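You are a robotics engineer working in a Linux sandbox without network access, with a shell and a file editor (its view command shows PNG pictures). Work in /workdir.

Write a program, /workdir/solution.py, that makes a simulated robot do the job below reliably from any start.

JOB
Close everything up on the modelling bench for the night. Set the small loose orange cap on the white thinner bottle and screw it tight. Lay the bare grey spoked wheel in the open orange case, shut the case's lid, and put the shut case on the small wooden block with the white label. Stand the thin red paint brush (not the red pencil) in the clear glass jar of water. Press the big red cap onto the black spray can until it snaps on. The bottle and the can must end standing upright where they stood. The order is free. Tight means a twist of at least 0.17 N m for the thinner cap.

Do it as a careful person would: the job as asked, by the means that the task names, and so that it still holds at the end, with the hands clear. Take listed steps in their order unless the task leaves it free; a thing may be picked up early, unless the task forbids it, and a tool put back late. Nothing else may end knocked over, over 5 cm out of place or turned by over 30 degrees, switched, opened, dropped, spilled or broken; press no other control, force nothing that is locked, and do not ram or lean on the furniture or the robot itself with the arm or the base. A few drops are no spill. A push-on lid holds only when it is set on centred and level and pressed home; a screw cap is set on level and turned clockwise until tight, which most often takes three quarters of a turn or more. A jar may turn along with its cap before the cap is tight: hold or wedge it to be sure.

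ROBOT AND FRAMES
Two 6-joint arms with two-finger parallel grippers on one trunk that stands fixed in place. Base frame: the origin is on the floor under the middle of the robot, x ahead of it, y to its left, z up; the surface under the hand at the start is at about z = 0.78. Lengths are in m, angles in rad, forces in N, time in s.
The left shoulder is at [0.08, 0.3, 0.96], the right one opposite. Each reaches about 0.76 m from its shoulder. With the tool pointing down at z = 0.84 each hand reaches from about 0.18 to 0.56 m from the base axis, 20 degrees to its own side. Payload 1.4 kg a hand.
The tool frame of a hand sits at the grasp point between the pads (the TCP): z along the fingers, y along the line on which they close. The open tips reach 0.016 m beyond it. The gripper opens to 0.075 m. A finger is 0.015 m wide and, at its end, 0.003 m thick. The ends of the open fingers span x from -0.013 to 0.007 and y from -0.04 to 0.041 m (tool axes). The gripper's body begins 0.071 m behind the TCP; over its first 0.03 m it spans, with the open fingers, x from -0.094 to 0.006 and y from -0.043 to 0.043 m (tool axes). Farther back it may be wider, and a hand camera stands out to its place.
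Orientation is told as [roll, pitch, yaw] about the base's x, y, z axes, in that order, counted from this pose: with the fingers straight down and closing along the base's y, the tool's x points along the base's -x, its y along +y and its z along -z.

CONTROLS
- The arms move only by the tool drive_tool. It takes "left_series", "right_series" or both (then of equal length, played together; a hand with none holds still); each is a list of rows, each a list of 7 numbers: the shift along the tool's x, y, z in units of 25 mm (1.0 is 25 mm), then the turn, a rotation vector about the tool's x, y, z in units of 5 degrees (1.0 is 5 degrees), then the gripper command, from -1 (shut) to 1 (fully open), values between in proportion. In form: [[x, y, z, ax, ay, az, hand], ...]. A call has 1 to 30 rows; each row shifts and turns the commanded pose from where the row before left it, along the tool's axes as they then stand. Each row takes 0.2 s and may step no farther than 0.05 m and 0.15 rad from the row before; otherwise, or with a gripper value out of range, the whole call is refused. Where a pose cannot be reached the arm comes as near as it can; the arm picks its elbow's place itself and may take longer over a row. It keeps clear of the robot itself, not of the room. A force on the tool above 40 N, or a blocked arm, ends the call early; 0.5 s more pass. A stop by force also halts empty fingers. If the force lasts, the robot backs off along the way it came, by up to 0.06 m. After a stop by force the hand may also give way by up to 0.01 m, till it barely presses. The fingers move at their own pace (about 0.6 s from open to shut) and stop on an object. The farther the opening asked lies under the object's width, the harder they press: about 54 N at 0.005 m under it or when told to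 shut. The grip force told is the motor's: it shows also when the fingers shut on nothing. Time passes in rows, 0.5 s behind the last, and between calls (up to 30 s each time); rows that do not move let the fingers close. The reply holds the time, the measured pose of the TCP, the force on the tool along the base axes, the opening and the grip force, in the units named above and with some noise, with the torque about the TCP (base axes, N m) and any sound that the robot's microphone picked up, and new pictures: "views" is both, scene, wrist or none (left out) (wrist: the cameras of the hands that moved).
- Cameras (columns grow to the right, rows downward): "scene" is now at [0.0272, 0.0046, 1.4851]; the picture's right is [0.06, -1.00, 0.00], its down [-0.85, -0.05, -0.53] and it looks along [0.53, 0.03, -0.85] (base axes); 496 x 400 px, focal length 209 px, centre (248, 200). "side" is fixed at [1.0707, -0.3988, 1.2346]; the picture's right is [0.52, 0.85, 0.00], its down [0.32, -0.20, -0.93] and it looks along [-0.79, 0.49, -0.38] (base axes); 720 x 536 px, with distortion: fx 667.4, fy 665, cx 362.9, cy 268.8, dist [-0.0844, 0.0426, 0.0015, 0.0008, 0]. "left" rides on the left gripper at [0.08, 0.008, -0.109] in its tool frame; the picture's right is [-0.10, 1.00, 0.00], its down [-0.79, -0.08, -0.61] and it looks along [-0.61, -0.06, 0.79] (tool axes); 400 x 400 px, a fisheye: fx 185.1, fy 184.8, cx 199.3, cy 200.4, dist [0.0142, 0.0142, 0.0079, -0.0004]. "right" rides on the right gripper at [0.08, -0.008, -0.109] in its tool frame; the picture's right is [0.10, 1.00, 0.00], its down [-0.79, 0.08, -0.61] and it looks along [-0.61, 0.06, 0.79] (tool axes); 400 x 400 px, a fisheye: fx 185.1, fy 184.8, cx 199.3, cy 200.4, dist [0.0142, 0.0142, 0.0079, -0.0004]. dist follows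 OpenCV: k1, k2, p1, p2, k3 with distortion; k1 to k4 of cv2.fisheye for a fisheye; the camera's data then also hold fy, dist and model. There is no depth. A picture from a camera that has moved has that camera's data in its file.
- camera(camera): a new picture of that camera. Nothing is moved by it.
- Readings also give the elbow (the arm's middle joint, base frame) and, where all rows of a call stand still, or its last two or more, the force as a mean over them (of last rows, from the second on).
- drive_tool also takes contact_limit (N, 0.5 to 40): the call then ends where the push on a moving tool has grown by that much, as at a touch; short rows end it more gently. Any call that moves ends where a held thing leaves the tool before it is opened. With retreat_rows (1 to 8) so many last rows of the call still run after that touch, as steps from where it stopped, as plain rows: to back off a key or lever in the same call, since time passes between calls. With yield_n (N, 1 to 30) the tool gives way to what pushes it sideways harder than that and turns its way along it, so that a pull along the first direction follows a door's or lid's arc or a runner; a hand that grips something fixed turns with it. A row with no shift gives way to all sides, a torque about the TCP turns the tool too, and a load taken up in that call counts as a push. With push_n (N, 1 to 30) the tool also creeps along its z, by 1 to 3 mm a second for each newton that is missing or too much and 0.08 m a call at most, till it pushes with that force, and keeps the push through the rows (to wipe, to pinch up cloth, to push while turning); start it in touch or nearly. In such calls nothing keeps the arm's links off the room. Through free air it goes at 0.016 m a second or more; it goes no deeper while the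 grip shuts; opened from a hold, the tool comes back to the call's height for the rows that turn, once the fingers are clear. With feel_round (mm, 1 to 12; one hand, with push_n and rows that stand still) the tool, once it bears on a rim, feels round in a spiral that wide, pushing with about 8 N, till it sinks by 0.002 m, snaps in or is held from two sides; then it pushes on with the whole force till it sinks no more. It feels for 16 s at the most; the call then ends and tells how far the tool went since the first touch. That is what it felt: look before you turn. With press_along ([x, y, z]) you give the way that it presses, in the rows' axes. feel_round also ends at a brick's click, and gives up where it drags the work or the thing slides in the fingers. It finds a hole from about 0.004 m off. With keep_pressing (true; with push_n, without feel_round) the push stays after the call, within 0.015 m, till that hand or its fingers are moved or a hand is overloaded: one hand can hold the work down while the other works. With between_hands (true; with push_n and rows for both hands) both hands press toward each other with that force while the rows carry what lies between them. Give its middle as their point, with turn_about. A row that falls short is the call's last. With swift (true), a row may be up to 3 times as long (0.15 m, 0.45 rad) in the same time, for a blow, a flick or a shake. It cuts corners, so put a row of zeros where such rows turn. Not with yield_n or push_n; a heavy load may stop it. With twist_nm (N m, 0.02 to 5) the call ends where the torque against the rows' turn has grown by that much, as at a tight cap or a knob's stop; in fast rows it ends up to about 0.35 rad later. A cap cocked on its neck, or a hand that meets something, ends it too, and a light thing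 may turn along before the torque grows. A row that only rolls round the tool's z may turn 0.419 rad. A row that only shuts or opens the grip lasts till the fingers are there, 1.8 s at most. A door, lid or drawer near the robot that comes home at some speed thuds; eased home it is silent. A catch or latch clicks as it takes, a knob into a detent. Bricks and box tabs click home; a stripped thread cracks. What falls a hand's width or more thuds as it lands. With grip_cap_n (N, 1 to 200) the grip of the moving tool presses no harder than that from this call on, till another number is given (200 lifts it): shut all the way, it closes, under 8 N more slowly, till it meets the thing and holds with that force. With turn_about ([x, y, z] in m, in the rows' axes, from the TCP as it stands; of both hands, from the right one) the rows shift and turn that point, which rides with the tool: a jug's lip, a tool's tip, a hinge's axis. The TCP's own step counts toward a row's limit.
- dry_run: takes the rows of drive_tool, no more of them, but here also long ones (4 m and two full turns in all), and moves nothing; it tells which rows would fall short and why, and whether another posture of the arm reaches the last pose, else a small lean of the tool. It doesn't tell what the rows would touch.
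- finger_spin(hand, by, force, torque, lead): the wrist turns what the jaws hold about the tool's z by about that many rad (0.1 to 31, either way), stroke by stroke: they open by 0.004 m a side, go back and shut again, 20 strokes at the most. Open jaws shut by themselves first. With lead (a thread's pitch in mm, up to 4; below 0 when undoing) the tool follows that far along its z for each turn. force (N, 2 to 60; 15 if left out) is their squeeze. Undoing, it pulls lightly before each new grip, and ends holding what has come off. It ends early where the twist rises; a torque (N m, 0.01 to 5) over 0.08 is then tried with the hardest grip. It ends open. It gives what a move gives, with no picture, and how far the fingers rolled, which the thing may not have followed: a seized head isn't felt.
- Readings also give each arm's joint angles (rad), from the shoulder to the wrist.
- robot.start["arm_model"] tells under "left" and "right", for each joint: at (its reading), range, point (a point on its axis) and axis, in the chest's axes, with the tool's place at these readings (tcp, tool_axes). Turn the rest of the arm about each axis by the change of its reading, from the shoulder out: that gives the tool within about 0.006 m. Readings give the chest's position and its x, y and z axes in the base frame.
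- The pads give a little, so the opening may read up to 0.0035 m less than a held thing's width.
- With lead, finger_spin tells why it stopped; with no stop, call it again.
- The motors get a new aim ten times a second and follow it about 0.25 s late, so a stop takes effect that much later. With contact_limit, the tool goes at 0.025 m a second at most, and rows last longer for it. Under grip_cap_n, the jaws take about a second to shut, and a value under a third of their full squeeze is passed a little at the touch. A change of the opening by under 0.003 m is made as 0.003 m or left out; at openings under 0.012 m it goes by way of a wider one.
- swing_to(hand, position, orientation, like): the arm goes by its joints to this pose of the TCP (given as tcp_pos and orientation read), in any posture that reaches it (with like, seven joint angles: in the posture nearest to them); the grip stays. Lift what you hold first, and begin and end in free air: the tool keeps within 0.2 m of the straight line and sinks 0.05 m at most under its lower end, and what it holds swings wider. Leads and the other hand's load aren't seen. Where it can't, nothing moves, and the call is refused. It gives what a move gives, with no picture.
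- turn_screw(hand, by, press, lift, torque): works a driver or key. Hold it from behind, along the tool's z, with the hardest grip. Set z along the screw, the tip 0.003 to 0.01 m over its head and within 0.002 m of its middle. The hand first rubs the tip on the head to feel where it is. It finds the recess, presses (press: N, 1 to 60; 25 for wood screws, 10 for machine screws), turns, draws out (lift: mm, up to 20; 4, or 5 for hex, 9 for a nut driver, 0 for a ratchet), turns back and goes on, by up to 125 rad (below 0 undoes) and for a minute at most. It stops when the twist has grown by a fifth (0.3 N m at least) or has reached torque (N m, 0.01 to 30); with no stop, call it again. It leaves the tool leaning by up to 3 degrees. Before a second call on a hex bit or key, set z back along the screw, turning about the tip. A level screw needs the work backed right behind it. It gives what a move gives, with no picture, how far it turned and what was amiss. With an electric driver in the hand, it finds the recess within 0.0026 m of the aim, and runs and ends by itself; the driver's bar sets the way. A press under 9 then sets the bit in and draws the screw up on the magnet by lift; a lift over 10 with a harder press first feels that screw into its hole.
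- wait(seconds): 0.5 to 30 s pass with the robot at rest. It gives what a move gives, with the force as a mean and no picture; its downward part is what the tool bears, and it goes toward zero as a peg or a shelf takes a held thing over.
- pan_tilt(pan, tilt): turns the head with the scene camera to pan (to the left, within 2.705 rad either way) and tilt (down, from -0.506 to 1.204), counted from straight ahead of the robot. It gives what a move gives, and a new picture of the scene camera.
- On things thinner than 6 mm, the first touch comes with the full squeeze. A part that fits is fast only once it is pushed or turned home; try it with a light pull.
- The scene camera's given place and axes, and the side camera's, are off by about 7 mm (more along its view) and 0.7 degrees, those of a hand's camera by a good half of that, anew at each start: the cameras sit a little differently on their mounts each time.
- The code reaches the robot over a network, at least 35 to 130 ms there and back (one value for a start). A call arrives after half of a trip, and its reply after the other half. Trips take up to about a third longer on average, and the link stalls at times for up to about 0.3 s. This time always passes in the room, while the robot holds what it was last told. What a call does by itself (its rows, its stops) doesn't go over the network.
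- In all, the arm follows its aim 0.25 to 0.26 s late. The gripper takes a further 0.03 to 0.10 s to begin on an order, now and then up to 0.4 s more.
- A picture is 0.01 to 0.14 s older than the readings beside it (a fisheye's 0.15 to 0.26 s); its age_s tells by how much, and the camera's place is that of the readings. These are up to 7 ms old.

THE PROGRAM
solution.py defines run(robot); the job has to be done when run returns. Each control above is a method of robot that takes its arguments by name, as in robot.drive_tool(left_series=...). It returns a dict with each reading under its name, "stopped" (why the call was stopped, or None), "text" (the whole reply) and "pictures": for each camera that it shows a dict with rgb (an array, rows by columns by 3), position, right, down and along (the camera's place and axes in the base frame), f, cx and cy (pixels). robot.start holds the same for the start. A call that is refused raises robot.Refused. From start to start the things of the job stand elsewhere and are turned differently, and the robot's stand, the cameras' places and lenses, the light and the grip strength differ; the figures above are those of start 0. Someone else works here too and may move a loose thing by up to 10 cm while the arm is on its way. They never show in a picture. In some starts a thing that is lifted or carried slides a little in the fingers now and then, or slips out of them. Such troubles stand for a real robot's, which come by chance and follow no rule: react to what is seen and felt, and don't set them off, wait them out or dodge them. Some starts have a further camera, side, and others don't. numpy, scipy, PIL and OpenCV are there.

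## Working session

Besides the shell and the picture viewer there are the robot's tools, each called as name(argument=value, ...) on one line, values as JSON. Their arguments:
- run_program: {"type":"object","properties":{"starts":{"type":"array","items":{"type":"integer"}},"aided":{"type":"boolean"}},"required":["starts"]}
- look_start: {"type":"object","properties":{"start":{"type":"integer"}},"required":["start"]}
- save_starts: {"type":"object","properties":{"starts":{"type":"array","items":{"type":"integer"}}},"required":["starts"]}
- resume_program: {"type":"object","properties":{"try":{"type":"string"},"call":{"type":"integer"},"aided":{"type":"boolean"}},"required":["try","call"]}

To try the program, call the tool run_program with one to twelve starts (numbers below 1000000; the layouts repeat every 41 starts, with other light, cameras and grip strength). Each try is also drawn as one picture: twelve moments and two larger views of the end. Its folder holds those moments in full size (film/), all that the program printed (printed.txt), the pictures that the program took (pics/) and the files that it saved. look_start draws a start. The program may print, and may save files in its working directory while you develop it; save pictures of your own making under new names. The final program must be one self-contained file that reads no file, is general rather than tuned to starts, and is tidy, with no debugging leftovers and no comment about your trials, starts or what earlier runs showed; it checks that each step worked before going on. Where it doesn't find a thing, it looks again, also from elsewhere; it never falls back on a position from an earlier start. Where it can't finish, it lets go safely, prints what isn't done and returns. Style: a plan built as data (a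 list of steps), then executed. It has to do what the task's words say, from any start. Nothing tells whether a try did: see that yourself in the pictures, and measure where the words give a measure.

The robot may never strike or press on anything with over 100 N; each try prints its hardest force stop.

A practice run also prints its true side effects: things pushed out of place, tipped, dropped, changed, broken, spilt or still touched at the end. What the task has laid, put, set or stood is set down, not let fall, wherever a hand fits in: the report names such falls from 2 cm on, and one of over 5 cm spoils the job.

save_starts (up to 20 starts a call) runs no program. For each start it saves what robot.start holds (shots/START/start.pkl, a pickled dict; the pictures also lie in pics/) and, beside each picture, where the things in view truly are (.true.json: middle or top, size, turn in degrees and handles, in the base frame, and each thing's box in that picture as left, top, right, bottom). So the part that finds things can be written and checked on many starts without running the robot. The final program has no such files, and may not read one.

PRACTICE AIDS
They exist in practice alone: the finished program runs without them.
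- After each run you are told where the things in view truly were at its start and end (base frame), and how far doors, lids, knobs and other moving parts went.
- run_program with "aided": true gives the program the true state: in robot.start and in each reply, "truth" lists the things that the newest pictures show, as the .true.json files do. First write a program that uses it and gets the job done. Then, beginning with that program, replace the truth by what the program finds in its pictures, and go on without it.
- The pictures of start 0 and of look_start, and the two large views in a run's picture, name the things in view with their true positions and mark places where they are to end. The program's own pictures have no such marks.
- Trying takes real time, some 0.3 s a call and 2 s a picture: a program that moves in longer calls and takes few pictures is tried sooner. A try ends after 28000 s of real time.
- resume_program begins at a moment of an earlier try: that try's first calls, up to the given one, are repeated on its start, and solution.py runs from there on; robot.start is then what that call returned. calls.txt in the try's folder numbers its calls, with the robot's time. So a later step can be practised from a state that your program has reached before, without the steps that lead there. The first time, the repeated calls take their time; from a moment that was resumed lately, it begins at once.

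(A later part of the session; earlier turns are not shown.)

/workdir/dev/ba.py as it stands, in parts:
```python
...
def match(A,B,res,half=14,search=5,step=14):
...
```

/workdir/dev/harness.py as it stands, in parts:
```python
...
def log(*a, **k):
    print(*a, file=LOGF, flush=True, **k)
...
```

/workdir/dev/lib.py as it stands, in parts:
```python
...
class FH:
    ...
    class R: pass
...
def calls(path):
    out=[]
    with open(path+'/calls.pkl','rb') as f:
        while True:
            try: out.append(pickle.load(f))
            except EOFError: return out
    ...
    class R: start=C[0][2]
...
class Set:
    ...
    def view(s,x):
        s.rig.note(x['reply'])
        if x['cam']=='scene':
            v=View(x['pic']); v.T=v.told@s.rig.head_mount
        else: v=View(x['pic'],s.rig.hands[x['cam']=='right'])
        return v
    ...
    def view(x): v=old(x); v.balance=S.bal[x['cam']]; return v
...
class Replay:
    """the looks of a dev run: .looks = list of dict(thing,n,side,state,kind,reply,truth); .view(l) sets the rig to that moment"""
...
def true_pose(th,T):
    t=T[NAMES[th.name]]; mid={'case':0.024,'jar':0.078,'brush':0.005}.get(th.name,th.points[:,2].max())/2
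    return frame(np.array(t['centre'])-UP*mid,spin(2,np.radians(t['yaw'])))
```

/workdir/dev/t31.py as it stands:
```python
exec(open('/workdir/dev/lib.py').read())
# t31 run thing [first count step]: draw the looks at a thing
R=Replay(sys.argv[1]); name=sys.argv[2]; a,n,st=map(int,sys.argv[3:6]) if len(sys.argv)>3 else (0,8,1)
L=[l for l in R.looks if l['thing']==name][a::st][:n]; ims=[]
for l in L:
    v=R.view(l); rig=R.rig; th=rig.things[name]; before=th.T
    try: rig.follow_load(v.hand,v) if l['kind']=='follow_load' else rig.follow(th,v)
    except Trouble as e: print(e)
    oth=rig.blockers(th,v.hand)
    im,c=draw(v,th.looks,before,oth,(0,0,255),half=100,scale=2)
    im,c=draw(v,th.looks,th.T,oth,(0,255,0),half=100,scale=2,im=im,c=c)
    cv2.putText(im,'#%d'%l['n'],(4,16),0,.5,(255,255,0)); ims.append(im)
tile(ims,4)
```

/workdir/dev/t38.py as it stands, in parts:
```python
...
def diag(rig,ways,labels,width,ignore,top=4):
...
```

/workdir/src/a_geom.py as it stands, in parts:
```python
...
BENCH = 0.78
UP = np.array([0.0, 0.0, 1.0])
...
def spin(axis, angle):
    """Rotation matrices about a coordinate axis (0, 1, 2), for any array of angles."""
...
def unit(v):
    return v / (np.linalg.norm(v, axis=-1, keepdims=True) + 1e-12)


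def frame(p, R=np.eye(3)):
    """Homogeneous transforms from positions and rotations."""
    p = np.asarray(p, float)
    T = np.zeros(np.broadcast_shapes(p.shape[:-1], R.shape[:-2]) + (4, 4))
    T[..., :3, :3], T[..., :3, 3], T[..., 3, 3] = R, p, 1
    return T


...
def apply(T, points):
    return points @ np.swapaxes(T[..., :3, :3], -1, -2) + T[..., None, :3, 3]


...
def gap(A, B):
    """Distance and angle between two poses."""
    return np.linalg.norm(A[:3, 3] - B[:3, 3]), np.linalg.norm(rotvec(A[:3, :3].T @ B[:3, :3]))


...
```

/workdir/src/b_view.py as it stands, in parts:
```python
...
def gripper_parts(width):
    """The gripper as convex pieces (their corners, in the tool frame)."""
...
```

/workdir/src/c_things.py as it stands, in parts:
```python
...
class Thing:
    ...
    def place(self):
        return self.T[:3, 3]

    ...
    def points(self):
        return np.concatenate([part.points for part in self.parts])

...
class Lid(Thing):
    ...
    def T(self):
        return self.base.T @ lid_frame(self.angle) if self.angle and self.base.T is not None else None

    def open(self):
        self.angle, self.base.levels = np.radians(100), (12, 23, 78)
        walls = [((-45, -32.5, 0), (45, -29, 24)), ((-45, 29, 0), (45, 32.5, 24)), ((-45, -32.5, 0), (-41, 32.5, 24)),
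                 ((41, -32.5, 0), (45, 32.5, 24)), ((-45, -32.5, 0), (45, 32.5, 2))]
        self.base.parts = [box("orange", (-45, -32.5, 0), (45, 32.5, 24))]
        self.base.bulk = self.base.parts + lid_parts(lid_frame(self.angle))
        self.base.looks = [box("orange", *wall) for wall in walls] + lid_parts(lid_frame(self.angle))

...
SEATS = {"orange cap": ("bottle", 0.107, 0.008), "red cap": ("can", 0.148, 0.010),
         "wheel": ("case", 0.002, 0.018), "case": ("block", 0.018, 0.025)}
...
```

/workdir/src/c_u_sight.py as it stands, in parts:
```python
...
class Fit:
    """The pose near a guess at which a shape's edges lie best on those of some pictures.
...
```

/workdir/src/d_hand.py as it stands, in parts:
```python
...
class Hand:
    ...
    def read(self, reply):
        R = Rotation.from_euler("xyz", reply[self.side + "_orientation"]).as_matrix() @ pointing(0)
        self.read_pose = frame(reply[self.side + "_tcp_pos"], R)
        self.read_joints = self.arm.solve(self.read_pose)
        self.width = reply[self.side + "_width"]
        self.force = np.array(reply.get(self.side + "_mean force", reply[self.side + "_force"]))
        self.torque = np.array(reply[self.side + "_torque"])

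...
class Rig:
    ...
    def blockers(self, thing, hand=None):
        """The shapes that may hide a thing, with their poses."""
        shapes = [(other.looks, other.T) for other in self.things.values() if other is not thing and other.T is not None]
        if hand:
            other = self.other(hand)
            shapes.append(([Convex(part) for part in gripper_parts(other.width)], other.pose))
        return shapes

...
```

```bash
cd /workdir && sed -n '/===== lay the wheel/,$p' runs/025_start51/log.txt | cut -c1-190 | grep -v "F\[[^]]*\] w7[45].[0-9] g0   \(pic\)\?$\|open lid" | head -70;  sed -n '/===== lay the wheel/,$p' runs/025_start43/log.txt | cut -c1-150 | head -50
```

```text
===== lay the wheel in the case
plan wheel 2.19 right q [  6.   5. 146.  13. -18. -41.] [55. 38. 97. 23.  3. 10.]
plan wheel 2.19 right q [  6.   5. 146.  13. -18. -41.] [55. 38. 97. 23.  3. 10.]
      =  wheel e[-45 -68   1] tilt0/0 sup 0.10/164 0.66/106 
TROUBLE the wheel is not where it was
  #76 t162 pan_tilt    pic
STOCK 13 views 24s|red cap e[-1 0 -5] (1.06)|case e[-2 0 -1] yaw0 (1.07)|can e[-1 0 -2] (1.12)|orange cap e[-2 0 -2] ON(1.00)|wheel e[-2 1 -1] (0.97)|bottle e[-2 1 0] (1.34)|block e[-4 5 -1]
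===== lay the wheel in the case
plan wheel 2.09 right q [ 22.  10. 147. -10.   0.   2.] [ 55.  33. 111.   4.   5.  10.]
plan wheel 2.09 right q [ 22.  10. 147. -10.   0.   2.] [ 55.  33. 111.   4.   5.  10.]
      =  wheel e[ 3  6 -4] tilt0/0 sup 0.85/153 moved 8
      =  wheel e[ 5  6 -4] tilt0/0 sup 0.77/167 
  #86 t200  r n2 p[ 348 -177  790] F[-2 -1  4] w74.7 g0 STOP row 2 (right): the force on the tool passed its limit at 44 N (the readings are from after the stop);   
TROUBLE stopped in row 2 (right hand): the force on the tool passed its limit at 44 N (the readings are from after the stop); the commanded pose is now the measured one
  #115 t253 pan_tilt    pic
STOCK 12 views 21s|red cap e[-2 -1 -3] (1.06)|case e[-3 0 0] yaw0 (1.09)|can e[-2 0 -2] (1.12)|orange cap e[-3 1 -1] ON(1.02)|wheel e[-3 1 0] (0.96)|bottle e[-3 1 1] (1.47)|block e[-3 5 -2] 
===== screw the orange cap tight
screw plan 1.92 320.0 [-0.06  0.02  0.01] lean -13.0
      =  orange cap e[-4 -2  2] tilt0/0 sup 0.81/62 
      =  orange cap e[-4 -4  1] tilt0/0 sup 0.69/72 
      =  orange cap e[-4 -4  1] tilt0/0 sup 0.45/47 
  #125 t292  l n3 p[392 -99 845] F[-1  2  1] w42.5 g31   
  #126 t293  l n4 p[390 -96 850] F[ 0 -1 -4] w42.5 g32   
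  #127 t296  l n8 p[334 -76 850] F[ 4 -4 -5] w42.5 g31   
  #128 t296  l n2 p[334 -76 852] F[ 2 -2 -3] w42.5 g31   
  #129 t297  l n2 p[335 -76 854] F[ 2 -1 -2] w42.5 g31   
  #130 t298  l n2 p[336 -78 859] F[ 1 -1 -4] w42.5 g31   
  #131 t303  r n20 p[ 370 -118  970] F[ 1 -1  1] w40.0 g0   
  #132 t304  r n2 p[ 370 -118  970] F[0 0 1] w40.0 g0   pic
      =  orange cap e[-2  4 -1] tilt0/1 sup 0.86/99 moved 7
  #133 t306  r n6 p[350 -93 946] F[-4 -3  0] w40.0 g0   
  #134 t307  r n2 p[349 -92 947] F[-5 -2 -2] w40.0 g0   
  #135 t308  r n2 p[350 -92 947] F[-5 -2 -1] w40.0 g0   pic
      =  orange cap e[-3  3 -1] tilt0/1 sup 0.86/114 
  #136 t309  r n2 p[350 -92 947] F[2 1 0] w40.0 g0   
  #137 t310  r n2 p[348 -92 946] F[6 3 1] w40.0 g0   
  #138 t310  r n2 p[348 -92 946] F[4 1 1] w40.0 g0   pic
      =  orange cap e[-3  3  0] tilt0/1 sup 0.86/116 
  #139 t312  r n3 p[346 -89 928] F[1 0 1] w40.0 g0   
  #140 t313  r n2 p[344 -90 922] F[ 1  0 -1] w40.0 g0   
  #141 t314  r n2 p[345 -90 925] F[-3 -1 -2] w40.0 g0   
  #142 t314  r n2 p[345 -90 925] F[-2 -1 -1] w40.0 g0   pic
      =  orange cap e[-3  5  0] tilt0/1 sup 0.90/117 
  #143 t316  r n4 p[345 -90 926] F[-7 -4 -2] w40.0 g0   
  #144 t317  r n2 p[345 -90 926] F[ 2  0 -1] w40.0 g0   
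  #145 t318  r n2 p[344 -91 927] F[ 0  1 -2] w40.0 g0   
  #146 t319  r n3 p[345 -91 927] F[1 0 0] w25.2 g52   
  #147 t322  r n11 p[347 -90 923] F[5 2 1] w25.2 g53   
  #148 t323  r n3 p[347 -90 923] F[3 2 0] w35.9 g0   
  #149 t325  r n7 p[344 -89 929] F[ 0 -1  1] w35.9 g0   
  #150 t326  r n3 p[343 -89 929] F[-5 -3  0] w24.8 g53   
  #151 t329  r n11 p[347 -88 925] F[5 2 1] w24.8 g53   
  #152 t331  r n3 p[347 -88 925] F[4 2 0] w35.9 g0   
  #153 t333  r n7 p[344 -90 929] F[-5 -2 -1] w35.9 g0   
  #154 t334  r n3 p[344 -90 929] F[-5 -2  0] w24.8 g52   
  #155 t337  r n11 p[347 -89 924] F[2 2 0] w24.8 g53   
  #156 t338  r n3 p[346 -89 924] F[4 2 0] w35.9 g0   
  #157 t340  r n8 p[344 -90 928] F[-6 -3 -1] w35.9 g0   
  #158 t342  r n3 p[344 -90 928] F[-2 -2  0] w24.8 g53   
  #159 t344  r n11 p[346 -89 924] F[4 1 1] w24.8 g53   
  #160 t346  r n3 p[345 -90 924] F[4 2 1] w35.9 g0   
  #161 t348  r n8 p[343 -89 928] F[-6 -3 -2] w35.9 g0   
  #162 t349  r n2 p[346 -91 928] F[-3 -2 -1] w35.9 g0   
  #163 t350  r n3 p[346 -91 928] F[0 0 1] w24.8 g53   
  #164 t353  r n11 p[347 -90 924] F[4 1 2] w24.8 g53   
  #165 t354  r n3 p[346 -90 924] F[3 1 0] w35.9 g0   
  #166 t356  r n7 p[342 -89 929] F[-5 -3 -1] w35.9 g0   
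  #167 t357  r n2 p[347 -90 928] F[-4 -1  0] w35.9 g0   
  #168 t358  r n3 p[346 -91 928] F[-1  0  0] w24.8 g53   
  #169 t362  r n12 p[346 -91 924] F[4 1 1] w24.8 g53   
===== lay the wheel in the case
plan wheel 2.18 right q [ 24.   9. 144.  -3.   2.   3.] [ 34.  27. 116.  18. -24. -50.]
plan wheel 2.18 right q [ 24.   9. 144.  -3.   2.   3.] [ 34.  27. 116.  18. -24. -50.]
  #50 t116  r n15 p[ 339 -177  850] F[ 3 -2 -1] w74.8 g0   
  #51 t117  r n2 p[ 339 -177  850] F[2 0 0] w74.8 g0   pic
      =  wheel e[ 1  4 -4] tilt0/0 sup 0.89/144 moved 7
  #52 t119  r n5 p[ 342 -173  815] F[-1 -1  2] w74.8 g0   
  #53 t120  r n2 p[ 344 -174  816] F[ 3  1 -2] w74.8 g0   
  #54 t120  r n2 p[ 344 -174  816] F[ 1  1 -1] w74.8 g0   pic
      =  wheel e[ 3  4 -4] tilt0/0 sup 0.83/158 
  #55 t122  r n2 p[ 346 -175  816] F[-3  0  1] w74.8 g0   
  #56 t122  r n2 p[ 347 -173  816] F[-2 -1  0] w74.8 g0   
  #57 t124  r n2 p[ 347 -174  815] F[ 3  2 -1] w74.8 g0   
  #58 t124  r n2 p[ 346 -174  816] F[-1  0 -2] w74.8 g0   
  #59 t126  r n2 p[ 346 -174  816] F[ 0  0 -2] w74.8 g0   pic
      =  wheel e[ 3  4 -4] tilt0/0 sup 0.82/159 
  #60 t127  r n3 p[ 346 -173  796] F[ 1 -2  9] w74.8 g0   
  #61 t128  r n2 p[ 346 -174  796] F[-4 -3 13] w74.8 g0   
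  #62 t129  r n2 p[ 346 -174  795] F[-5 -4 17] w74.6 g0   
  #63 t130  r n2 p[ 346 -174  795] F[-8 -6 22] w74.6 g0   
  #64 t131  r n2 p[ 346 -174  795] F[-12  -8  23] w74.6 g0   
  #65 t132  r n2 p[ 346 -174  795] F[-12  -8  24] w74.6 g0   pic
      =  wheel e[ 5  6 -6] tilt0/0 sup 0.78/159 
  #66 t133  r n2 p[ 345 -174  793] F[-15 -11  29] w74.6 g0   
  #67 t134  r n2 p[ 343 -174  796] F[0 0 4] w74.8 g0 STOP row 2 (right): the force on the tool passed its limit at 40 N (the readings are from after t
TROUBLE stopped in row 2 (right hand): the force on the tool passed its limit at 40 N (the readings are from after the stop); the commanded pose is no
  #68 t135  r n2 p[ 343 -174  796] F[-1 -1  6] w74.8 g0   
  #69 t136  r n3 p[ 343 -174  796] F[-1 -2  6] w74.8 g0   
  #70 t138  r n5 p[ 345 -174  842] F[ 2  1 -3] w74.8 g0   
  #71 t141  r n15 p[ 245 -578 1018] F[-4  7 -4] w74.8 g0   
  #72 t144  l n11 p[ 374  291 1044] F[6 1 4] w75.0 g0   
  #73 t145  l n2 p[ 374  291 1044] F[4 0 2] w75.0 g0   pic
  #74 t146  l n4 p[ 290  305 1054] F[1 0 4] w75.0 g0   
  #75 t147  l n2 p[ 289  305 1054] F[ 1 -1  2] w75.0 g0   pic
  #76 t149  l n6 p[ 460  260 1053] F[-9  4 -7] w75.0 g0   
  #77 t150  l n2 p[ 461  260 1054] F[-4  2 -3] w75.0 g0   pic
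  #78 t152  l n6 p[ 500  218 1072] F[ 8 -2  5] w75.0 g0   
  #79 t153  l n2 p[ 500  218 1072] F[ 4 -1  3] w75.0 g0   pic
  #80 t155  l n6 p[ 419  225 1061] F[ 4 -1  3] w75.0 g0   
  #81 t156  l n2 p[ 419  225 1061] F[3 0 2] w75.0 g0   pic
  #82 t158  l n8 p[ 349  184 1042] F[0 0 0] w75.0 g0   
  #83 t159  l n2 p[ 349  184 1042] F[-2  1 -2] w75.0 g0   pic
  #84 t164  l n21 p[ 250  580 1020] F[1 1 1] w75.0 g0   
  #85 t166  r n11 p[ 341 -321 1041] F[ 2 -1  0] w74.8 g0   
  #86 t168  r n2 p[ 341 -321 1041] F[ 2 -1  2] w74.8 g0   pic
  #87 t169  r n3 p[ 264 -336 1051] F[1 2 5] w74.8 g0   
  #88 t170  r n2 p[ 264 -336 1051] F[2 1 3] w74.8 g0   pic
  #89 t172  r n9 p[ 486 -288 1049] F[-8 -3 -6] w74.8 g0   
  #90 t173  r n2 p[ 486 -288 1049] F[-5 -2 -3] w74.8 g0   pic
  #91 t176  r n9 p[ 474 -255 1069] F[7 0 5] w74.8 g0   
```

```bash
cd /workdir && cat > dev/t45.py <<'EOF'
import re,glob,sys,numpy as np,collections
np.set_printoptions(precision=1,suppress=True,linewidth=220)
D=collections.defaultdict(list)
for f in sorted(sum([glob.glob(f'/workdir/runs/{n}_*/log.txt') for n in sys.argv[1:]],[])):
    L=open(f).read().split('\n'); step=''; last={}
    for i,l in enumerate(L):
        if l.startswith('====='): step=l[6:]
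        m=re.match(r'\s+=  ([a-z ]+) e\[([^\]]*)\]',l)
        if m and abs(np.array(m.group(2).split(),float)).max()<20: last[m.group(1)]=np.array(m.group(2).split(),float)
        m=re.match(r'\s+= held ([a-z ]+) e\[',l)
        if m and m.group(1) in last: D[m.group(1)].append(last.pop(m.group(1)))
for k,v in D.items(): v=np.array(v); print(k,v.mean(0),v.std(0),v[:,2].astype(int))
EOF
python3 dev/t45.py 024 025; python3 dev/t31.py 025_start43 wheel 0 4 1;  cp view/a.png view/b.png; python3 dev/t31.py 025_start51 wheel 0 4 1; python3 - <<'EOF'
import cv2,numpy as np
cv2.imwrite('/workdir/view/a.png',np.vstack([cv2.imread('/workdir/view/b.png'),cv2.imread('/workdir/view/a.png')]))
EOF
```

```text
orange cap [-0.7  1.9 -1.2] [1.6 1.5 0.7] [ 0 -2 -2 -2 -1 -2 -1  0 -2 -2 -1 -1 -1 -1 -2 -1  0 -1 -2 -2  0]
wheel [ 0.2  1.7 -0.8] [1.4 4.1 2.9] [ 0  0 -2 -1 -2  2 -1 -1 -8 -4  1  4  5 -1 -2 -4 -1  1]
case [-0.9 -0.6  0.6] [1.7 4.1 1.2] [ 0 -1  0  1  0  1  3  0  3  1  0  0 -1  1  2 -1  2  2  0 -1  0]
red cap [-0.3 -0.3 -2.9] [0.8 1.8 1.4] [ 0 -2 -3 -2 -5 -1  0 -2 -4 -4 -5 -4 -3 -4 -4 -3 -3 -3]
brush [-0.3 -0.5 -1.2] [2.9 4.6 0.9] [-2 -1  0 -2 -1 -1 -1  0 -1 -2 -3 -1  1  0 -1 -2  0 -2 -1 -2 -2 -2]
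the wheel is not where it was
```

View /workdir/view/a.png

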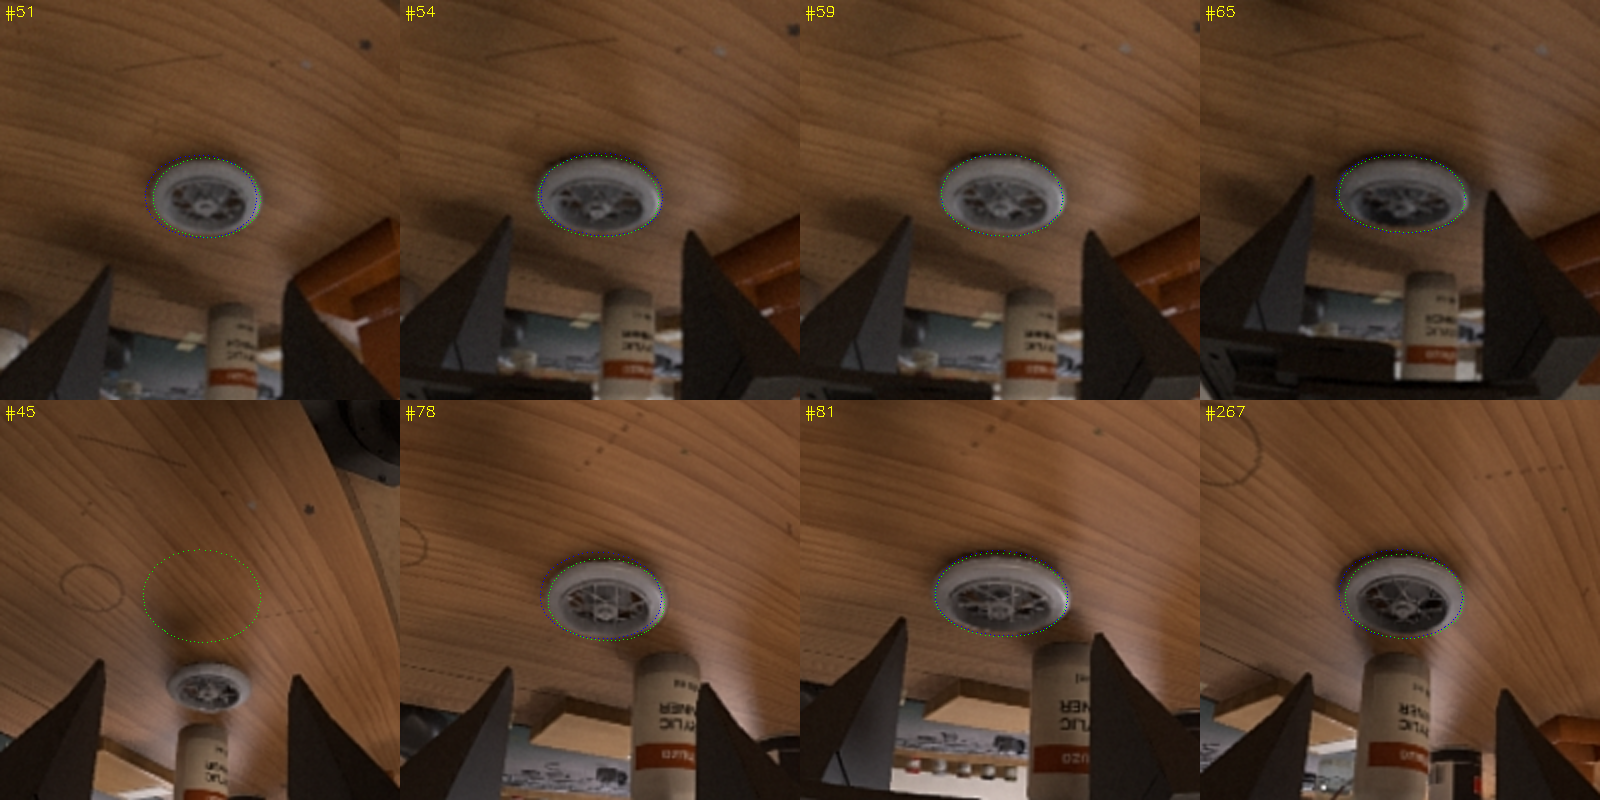

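```bash
cd /workdir && cat > dev/t46.py <<'EOF'
exec(open('/workdir/dev/lib.py').read())
import collections
D=collections.defaultdict(list)
def fs(thing,T,views,others,zf,shift=0.008):
    def level(T, height):
        return frame(T[:3, 3] + height * (T[:3, 2] - UP), spin(2, np.arctan2(T[1, 0], T[0, 0])))
    guess=level(T,0); guess[2,3]=BENCH if not thing.base else BENCH+SEATS[thing.name][1]
    fit = Fit(thing.looks, guess, np.diag([shift, shift, zf, 0.01, 0.01, 0 if thing.round else 0.08]), views, others)
    fit.T = level(fit.T, thing.points[:, 2].max()); return fit
ZF=(0.0018,0.001,0.0005,0.0001)
for run in sorted(glob.glob("/workdir/runs/02[45]_*")):
    run=run.split('/')[-1]; R=Replay(run); rig=R.rig; seen=collections.Counter()
    for l in R.looks:
        if l['kind']!='follow': continue
        v=R.view(l); th=rig.things[l['thing']]; key=l['thing']+'*'*bool(th.base)+l['side'][0]
        if th.T is None or seen[key]>=4: continue
        TP=true_pose(th,l['truth'])
        if gap(frame(TP[:3,3]),frame(th.place))[0]>.02 or abs(th.place[2]-BENCH-(SEATS[th.name][1] if th.base else 0))>.01: continue
        seen[key]+=1; ray=(TP[:3,3]-v.eye)*[1,1,0]; ray=unit(ray); B=np.array([ray,np.cross(UP,ray),UP])
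        D[key].append([B@(fs(th,th.T,[v],rig.blockers(th,v.hand),z).T[:3,3]-TP[:3,3])*1e3 for z in ZF])
np.set_printoptions(precision=1)
for k,v in sorted(D.items()):
    v=np.array(v); print('%-14s %3d'%(k,len(v)),*['%s±%s'%(v[:,i].mean(0)[[0,2]],v[:,i].std(0)[[0,2]]) for i in range(len(ZF))],'side %.1f'%v[:,0,1].std())
EOF
time python3 dev/t46.py
```

```text
blockl          21 [ 5.  -1.7]±[4.5 1.1] [ 5.4 -1.4]±[4.4 0.9] [ 5.2 -0.9]±[4.4 0.7] [ 4.8 -0.4]±[4.9 0.5] side 2.5
blockr          15 [ 2.2 -2.2]±[3.4 1.1] [ 2.1 -1.8]±[3.4 0.9] [ 2.1 -1.2]±[3.3 0.5] [ 2.  -0.5]±[3.2 0.5] side 1.7
bottler         80 [-0.1  0.1]±[2.4 1.1] [ 0. -0.]±[2.1 0.8] [ 0.2 -0.1]±[1.9 0.3] [ 0.2 -0.3]±[1.8 0. ] side 1.4
brushl          47 [ 1.9 -1. ]±[4.2 0.8] [ 1.9 -0.5]±[4.3 0.5] [ 2.  -0.4]±[4.5 0.4] [ 1.9 -0.3]±[4.3 0.4] side 1.7
brushr           4 [10.8 -1.4]±[4.  0.5] [11.8 -0.7]±[4.2 0.1] [ 8.8 -0.6]±[4.  0.1] [ 9.7 -0.5]±[4.7 0. ] side 0.4
canl            66 [-0.4 -0.2]±[2.  1.2] [-0.6  0.1]±[1.9 0.7] [-0.8  0.3]±[1.9 0.4] [-1.   0.5]±[1.9 0. ] side 1.2
casel           51 [0.5 0.8]±[2.8 1.7] [0.6 0.7]±[2.8 1.2] [0.8 0.3]±[2.9 0.8] [ 1.  -0.1]±[3.  0.7] side 2.9
caser           59 [1.3 0.2]±[2.7 1.6] [1.3 0.2]±[2.7 1.3] [1.3 0.1]±[2.6 0.8] [1.4 0. ]±[2.6 0.1] side 2.9
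jarl            42 [-1.6 -1.5]±[2.5 1.7] [-0.9 -2.2]±[2.1 1. ] [-0.5 -2.6]±[2.1 0.8] [-0.3 -2.8]±[2.1 0.8] side 1.8
jarr            12 [4.  0.3]±[3.6 1.7] [ 6.8 -1.4]±[3.4 0.9] [ 8.7 -2.5]±[3.2 0.3] [ 9.5 -3. ]±[3.1 0. ] side 0.8
orange cap*l    72 [-1.4 -0.1]±[2.6 1.9] [-2.2 -0.3]±[2.8 1.5] [-3.  -0.5]±[4.1 1.2] [-3.6 -0.7]±[5.3 1.2] side 1.9
orange cap*r    52 [-1.1 -1.4]±[1.4 1.7] [-0.8 -2.3]±[1.6 2.1] [-0.5 -2.9]±[1.7 2.7] [-0.4 -3.1]±[1.8 2.9] side 1.3
orange capr     65 [-1.1 -1.2]±[1.4 0.6] [-1.4 -0.7]±[1.4 0.4] [-1.8 -0.3]±[1.4 0.2] [-2. -0.]±[1.4 0. ] side 1.3
red cap*l       18 [ 0.4 -1. ]±[1.1 0.8] [ 0.3 -0.9]±[1.1 0.8] [ 0.  -0.6]±[1.1 0.6] [-0.8  0.3]±[1.3 0.1] side 1.0
red capl        60 [-0.1 -2.3]±[1.5 1.1] [-0.2 -2.2]±[1.5 1. ] [-0.4 -1.9]±[1.5 0.8] [-1.3 -0.7]±[2.4 0.3] side 1.0
wheell          12 [3.5 1.8]±[2.9 2.3] [3.9 1.1]±[3.1 2. ] [4.5 0.1]±[3.3 1.5] [ 4.9 -0.6]±[3.5 1. ] side 2.4
wheelr          48 [ 1.  -1.3]±[3.3 2. ] [ 0.9 -1.3]±[3.  1.3] [ 0.5 -1. ]±[2.7 0.8] [-0.1 -0.5]±[2.8 0.8] side 1.6
real	1m18.758s
user	1m17.963s
sys	0m0.607s
```

```bash
cd /workdir && sed -n '/===== put the case/,$p' runs/025_start51/log.txt | cut -c1-170 | head -24; grep -n "=====\|TROUBLE\|^plan" runs/025_start64/log.txt | cut -c1-150; grep STOCK runs/025_start64/log.txt | cut -c1-400; cat dev/t38.py; cat dev/t17.py
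```

```text
===== put the case on the block
plan case 1.09 right q [ 61.  54.  66.  63.  -1. -73.] [ 17.  64.  43.  76.  -1. 109.]
  #378 t715  r n19 p[ 452 -277 1044] F[-5 -1 -3] w74.7 g0   
  #379 t719  r n18 p[307  78 854] F[0 1 2] w74.7 g0   
  #380 t720  r n2 p[307  78 854] F[0 0 1] w74.7 g0   pic
      =  case e[-4  4  1] yaw0 tilt0/0 sup 0.71/389 moved 9
  #381 t721  r n3 p[308  85 839] F[-3 -5  1] w74.7 g0   
  #382 t722  r n2 p[309  86 837] F[-2 -2  1] w74.7 g0   
  #383 t723  r n2 p[309  86 837] F[-2 -3  1] w74.7 g0   pic
      =  case e[-4  4  1] yaw0 tilt0/0 sup 0.74/444 
  #384 t725  r n5 p[307  86 806] F[-4 -8  2] w74.7 g0   
  #385 t726  r n2 p[308  84 802] F[-3 -3  1] w74.7 g0   
  #386 t727  r n2 p[308  84 802] F[-2 -3 -1] w74.7 g0   
  #387 t728  r n2 p[309  85 804] F[ 0  2 -1] w74.7 g0   
  #388 t728  r n2 p[309  85 804] F[ 1  3 -1] w74.7 g0   pic
      =  case e[-4  4  2] yaw0 tilt0/0 sup 0.71/406 
  #389 t730  r n3 p[309  85 805] F[0 1 0] w64.4 g53   
  #390 t731  r n4 p[309  84 817] F[-1 -2 -2] w64.4 g53   
  #391 t732  r n2 p[309  84 817] F[ 0  0 -2] w64.4 g53   pic
      = held case e[-4  4  2] yaw-0 tilt2/1 sup 0.69/409 0.70/409 
  #392 t734  r n3 p[309  83 849] F[-1  0 -4] w64.4 g53   
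  #393 t738  r n19 p[ 395   -4 1136] F[7 6 5] w64.4 g53   
  #394 t742  r n19 p[ 532 -111  853] F[-6 -2  0] w64.4 g53   
  #395 t743  r n2 p[ 532 -111  853] F[-4 -1  0] w64.4 g52   pic
15:===== set the orange cap on the bottle
16:plan orange cap 1.44 right q [  7.  34. 104.  42.  -1.  59.] [ 27.  27.  88.  64.  -1. -71.]
65:===== lay the wheel in the case
66:plan wheel 6.71 right q [  52.   25.  117.   44.  -20. -107.] [ 42.  22. 122.  19.  10.  33.]
67:plan case 0.62 right q [42. 42. 88. 50. -1. 34.] [ 51.  22. 121.  37.  -1. -77.]
68:plan case 0.62 right q [42. 42. 88. 50. -1. 34.] [ 51.  22. 121.  37.  -1. -77.]
99:plan wheel 2.23 right q [ 46.  23. 121.  35.  -6.  88.] [ 50.  31. 110.  40.   4. -78.]
141:===== shut the case
156:===== put the case on the block
157:plan case 0.43 right q [ 41.  15. 131.  14.  -1.   3.] [39. 45. 79. 35.  1.  8.]
184:===== screw the orange cap tight
269:===== press the red cap onto the can
270:plan red cap 0.51 left q [  7.  38.  97.  52.  42. 102.] [-23. -14. 129.  19.  -4.  -0.]
337:===== stand the brush in the jar
338:TROUBLE no way to carry the brush
369:===== stand the brush in the jar
370:plan brush 0.30 left q [  6.  14. 134.  30.  -2.  99.] [-28.  38.  95. -24. -19.  -5.]
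371:plan brush 0.30 left q [  6.  14. 134.  30.  -2.  99.] [-28.  38.  95. -24. -19.  -5.]
STOCK 19 views 29s|red cap e[ 1 0 -2] (1.11)|case e[-1 0 0] yaw-1 (1.11)|can e[ 1 0 -1] (1.25)|orange cap e[-2 0 -1] (1.07)|wheel e[-1 1 1] (1.00)|bottle e[-1 1 0] (1.36)|block e[-1 1 -3] yaw180 tilt0/1(1.25)|brush e[ 494 -911 3] yaw52 (0.77)|jar e[-1 0 -3] (1.01)|lid open
STOCK 13 views 32s|red cap e[1 0 0] ON(1.11)|case e[ 1 0 -2] yaw1 tilt0/1ON(0.84)|can e[ 1 0 -1] (1.01)|orange cap e[ 0 -1 2] ON(1.07)|wheel NONEON(1.00)|bottle e[ 0 -1 0] (1.33)|block e[ 0 2 -2] yaw180 tilt0/1(0.91)|brush e[ 1 1 -2] yaw-1 (0.93)|jar e[ 0 -1 -3] (1.02)|
exec(open('/workdir/dev/lib.py').read())
def diag(rig,ways,labels,width,ignore,top=4):
    out=[]
    for hand in rig.hands:
        q=hand.joints_for(ways); slack=hand.arm.slack(q).min(0); k=np.flatnonzero(slack>0.0)
        names=['floor','other','trunk']+[t.name for t in rig.things.values() if t.T is not None and t not in ignore]
        for part in np.array_split(k,len(k)//16+1):
            if not len(part): continue
            room=rig.clearances(hand,q[:,part],width,None,ignore,floor=BENCH-0.03).min(0)
            for j,r in zip(part,room): out.append((min(r.min()/0.01,slack[j]/0.1),hand.side,labels[j],'slack %.2f room %.0f %s'%(slack[j],r.min()*1e3,names[r.argmin()]),np.degrees(q[0,j]).round()))
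    for o in sorted(out,key=lambda o:-o[0])[:top]: print('  ',*o[1:])
D=np.degrees(AROUND).round()
rig=fake_rig(36); th=rig.things['red cap']
L=[(t,y,z) for t in (0,15,25,35,45,55,65,75) for y in D for z in (33,40)]
print('36 red cap'); diag(rig,column(np.array([th.T@grasp((0,0,z/1e3),t,0.008,np.radians(y)) for t,y,z in L]),0.05),L,OPEN,(th,),6)
rig=fake_rig(6); th=rig.things['case']
L=[(t,y,p) for t in (-15,0,15,30,45) for p,ys in (((0,-31,16),(0,180)),((-30,-31,16),(0,180)),((30,-31,16),(0,180)),((43,-10,16),(90,270)),((-43,-10,16),(90,270)),((0,44,70),(0,180))) for y in ys]
print('6 case walls'); diag(rig,column(np.array([th.T@grasp(np.array(p)/1e3,t,0.008,np.radians(y)) for t,y,p in L]),0.05),L,0.025,(th,rig.things['lid']),6)
print('6 wheel in'); L=[(t,y) for t in range(-20,45,5) for y in list(range(70,115,5))+list(range(250,295,5))]
diag(rig,column(np.array([th.T@grasp((0,0,.0085),t,0.011,np.radians(y)) for t,y in L]),0.045),L,0.063,(th,rig.things['wheel']),4)
rig.things['lid'].shut(); print('6 shut case'); L=[(t,y,x) for t in (-20,-10,0,10,20,30,45) for y in (0,180) for x in (-35,-28,28,35)]
diag(rig,column(np.array([th.T@grasp((x/1e3,0,.012),t,0.009,np.radians(y)) for t,y,x in L]),0.05),L,OPEN,(th,),4)
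rig=fake_rig(15); th=rig.things['case']; print('15 lid')
arc = [lid_frame(a) @ [0, -0.056, 0.0035, 1] for a in np.radians([100,70,40,0])]
points = frame(np.array([arc[0] + [0, 0.024, 0.05, 0], arc[0] + [0, 0.024, 0, 0], *arc])[:, :3])
L=[(t,y,x) for t in (-15,0,15,30,45) for y in D for x in (-30,0,30)]
diag(rig,th.T@points[:,None]@np.array([grasp((x/1e3,0,0),t,0.016,np.radians(y)) for t,y,x in L]),L,0.0,(th,rig.things['lid']),8)
exec(open('/workdir/dev/lib.py').read())
class Stop(Exception): pass
out=[]
def log(*a): out.append(' '.join(str(x) for x in a))
def halt(*a,**k): raise Stop
Rig.park=halt; Rig.travel=halt
t0=time.time()
for s in eval(sys.argv[1]):
    rig=fake_rig(s); th=rig.things; o=[]; rng=np.random.default_rng(s+1000*int(sys.argv[2]))
    for t in th.values():
        if t.looks: t.T=shifted(t.T,rng.normal([-.002,0,-.001],[.002,.002,.001]))
    for h in rig.hands:
        h.zero=np.radians(rng.uniform(-1,1,6)*[.3,.3,.3,3.5,2,2.7]); h.base=h.arm.forward(h.rest)[:3,3]-h.arm.forward(h.rest+h.zero)[:3,3]
    for f in (set_thinner_cap,lay_wheel,shut_case,put_case,cap_can,stand_brush,screw_thinner_cap):
        out.clear()
        try: f(rig)
        except Stop:
            w=out[-1].split()
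            if f is screw_thinner_cap: o.append(w[2][:3]+'*'*('0.01' in out[-1])); continue
            k=[i for i,x in enumerate(w) if x in HANDS][0]; o.append('%s%.1f'%(w[k][0],float(w[k-1]))+'*'*(f in (lay_wheel,stand_brush) and len(out)!=2))
        except Trouble: o.append('NONE')
        except ValueError: o.append('?')
        if f is set_thinner_cap: th['orange cap'].T=shifted(th['bottle'].T,UP*0.108)
        if f is lay_wheel: th['wheel'].T=shifted(th['case'].T,UP*.002)
        if f is shut_case: th['lid'].shut(); th['wheel'].T=None
        if f is put_case: th['case'].T=shifted(th['block'].T,UP*0.018)
        if f is cap_can: th['red cap'].T=shifted(th['can'].T,UP*0.148)
    if 'NONE' in o or any(float(x.strip('lr*'))>2.2 or '*' in x[2:] and x is not o[-1] for x in o): print(s,*o,flush=True)
print(time.time()-t0)
```

```bash
cd /workdir && grep -l "slipped\|left the tool" runs/0*/log.txt runs/0*/printed.txt 2>/dev/null; cat > dev/t47.py <<'EOF'
exec(open('/workdir/dev/lib.py').read())
import re
for run in sorted(glob.glob("/workdir/runs/02[45]_*")):
    run=run.split('/')[-1]; R=Replay(run); C=[c for c in calls('/workdir/runs/'+run) if c[0]!='follow']; out=[]
    for name in ('brush','wheel'):
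        l=[l for l in R.looks if l['thing']==name and l['kind']=='follow_load'][:1]
        if not l: continue
        n=l[0]['n']; h=R.rig.hands[l[0]['side']=='right']; z=[]
        for k in (n-3,n-2):
            h.read(C[k][2]); T=h.pose
            z.append('%.1f'%(1e3*(min(apply(T,p)[:,2].min() for p in gripper_parts(h.width)[2:])-BENCH)))
        out.append('%s %s tips %s Fz %.0f w%.1f'%(name,h.side[0],'/'.join(z),h.force[2],h.width*1e3))
    print(run,*out,sep=' | ')
EOF
python3 dev/t47.py; grep -h -A40 "^plan case" runs/025_start64/log.txt | grep -m1 -B3 "held case"
```

```text
runs/019_start0/log.txt
runs/020_start7/log.txt
runs/021_start12/log.txt
runs/025_start48/log.txt
runs/025_start50/log.txt
runs/020_start7/printed.txt
runs/025_start48/printed.txt
runs/025_start50/printed.txt
024_start41 | brush l tips -3.0/-2.8 Fz 3 w3.0 | wheel r tips -2.0/-1.7 Fz 4 w54.9
024_start47
024_start53 | brush l tips -1.8/-1.6 Fz 10 w3.0 | wheel r tips -2.9/-2.8 Fz 2 w55.2
024_start56 | brush l tips -2.9/-3.0 Fz 6 w3.2 | wheel r tips -3.5/-3.5 Fz 6 w55.2
024_start59 | brush l tips -4.9/-4.8 Fz 1 w3.2 | wheel r tips -2.7/-2.9 Fz 3 w55.1
024_start63 | brush l tips -3.5/-3.4 Fz 4 w3.1 | wheel r tips -3.6/-3.8 Fz 4 w55.2
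024_start70 | brush l tips -1.9/-2.1 Fz 5 w3.2 | wheel l tips 2.9/2.6 Fz 4 w55.0
024_start77 | brush l tips -2.5/-2.4 Fz 6 w3.2 | wheel r tips -3.7/-3.8 Fz 3 w54.8
025_start42 | brush l tips -3.4/-3.5 Fz 2 w3.4 | wheel r tips -2.3/-2.5 Fz 4 w55.1
025_start43 | brush l tips -4.4/-4.4 Fz 3 w3.3 | wheel r tips -2.1/-2.1 Fz 13 w54.6
025_start44 | brush l tips -2.3/-1.1 Fz 2 w0.0 | wheel r tips -1.5/-1.4 Fz 15 w54.8
025_start45 | brush r tips 0.1/0.2 Fz 2 w5.8 | wheel l tips 0.9/-0.3 Fz 2 w54.9
025_start46
025_start47 | brush l tips -4.6/-5.1 Fz 2 w3.1 | wheel l tips 4.1/3.8 Fz 3 w54.7
025_start48 | brush l tips -4.0/-4.0 Fz 1 w3.0 | wheel l tips 4.3/2.8 Fz 2 w55.1
025_start49 | brush r tips 2.0/1.9 Fz 2 w3.0 | wheel r tips -4.1/-4.0 Fz 3 w54.7
025_start50 | brush l tips -3.0/-4.7 Fz 1 w3.2 | wheel r tips -2.9/-3.0 Fz 4 w55.1
025_start51 | brush l tips -3.7/-3.6 Fz 3 w3.0 | wheel r tips -0.1/-0.6 Fz 3 w54.8
025_start52 | brush l tips -5.1/-5.4 Fz 2 w3.1 | wheel r tips -2.7/-3.5 Fz 2 w54.7
025_start64 | brush l tips -2.0/-2.4 Fz 5 w3.1 | wheel r tips -1.8/-1.8 Fz 3 w54.9
  #58 t131  r n3 p[334 -18 807] F[-3 -3  0] w0.9 g57   
  #59 t132  r n4 p[332 -21 819] F[ 1  1 -2] w0.9 g57   
  #60 t133  r n2 p[332 -20 819] F[ 1  1 -2] w0.9 g57   pic
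      = held case e[-1  2  1] yaw-1 tilt1/1 sup 0.66/911 0.66/911 
```

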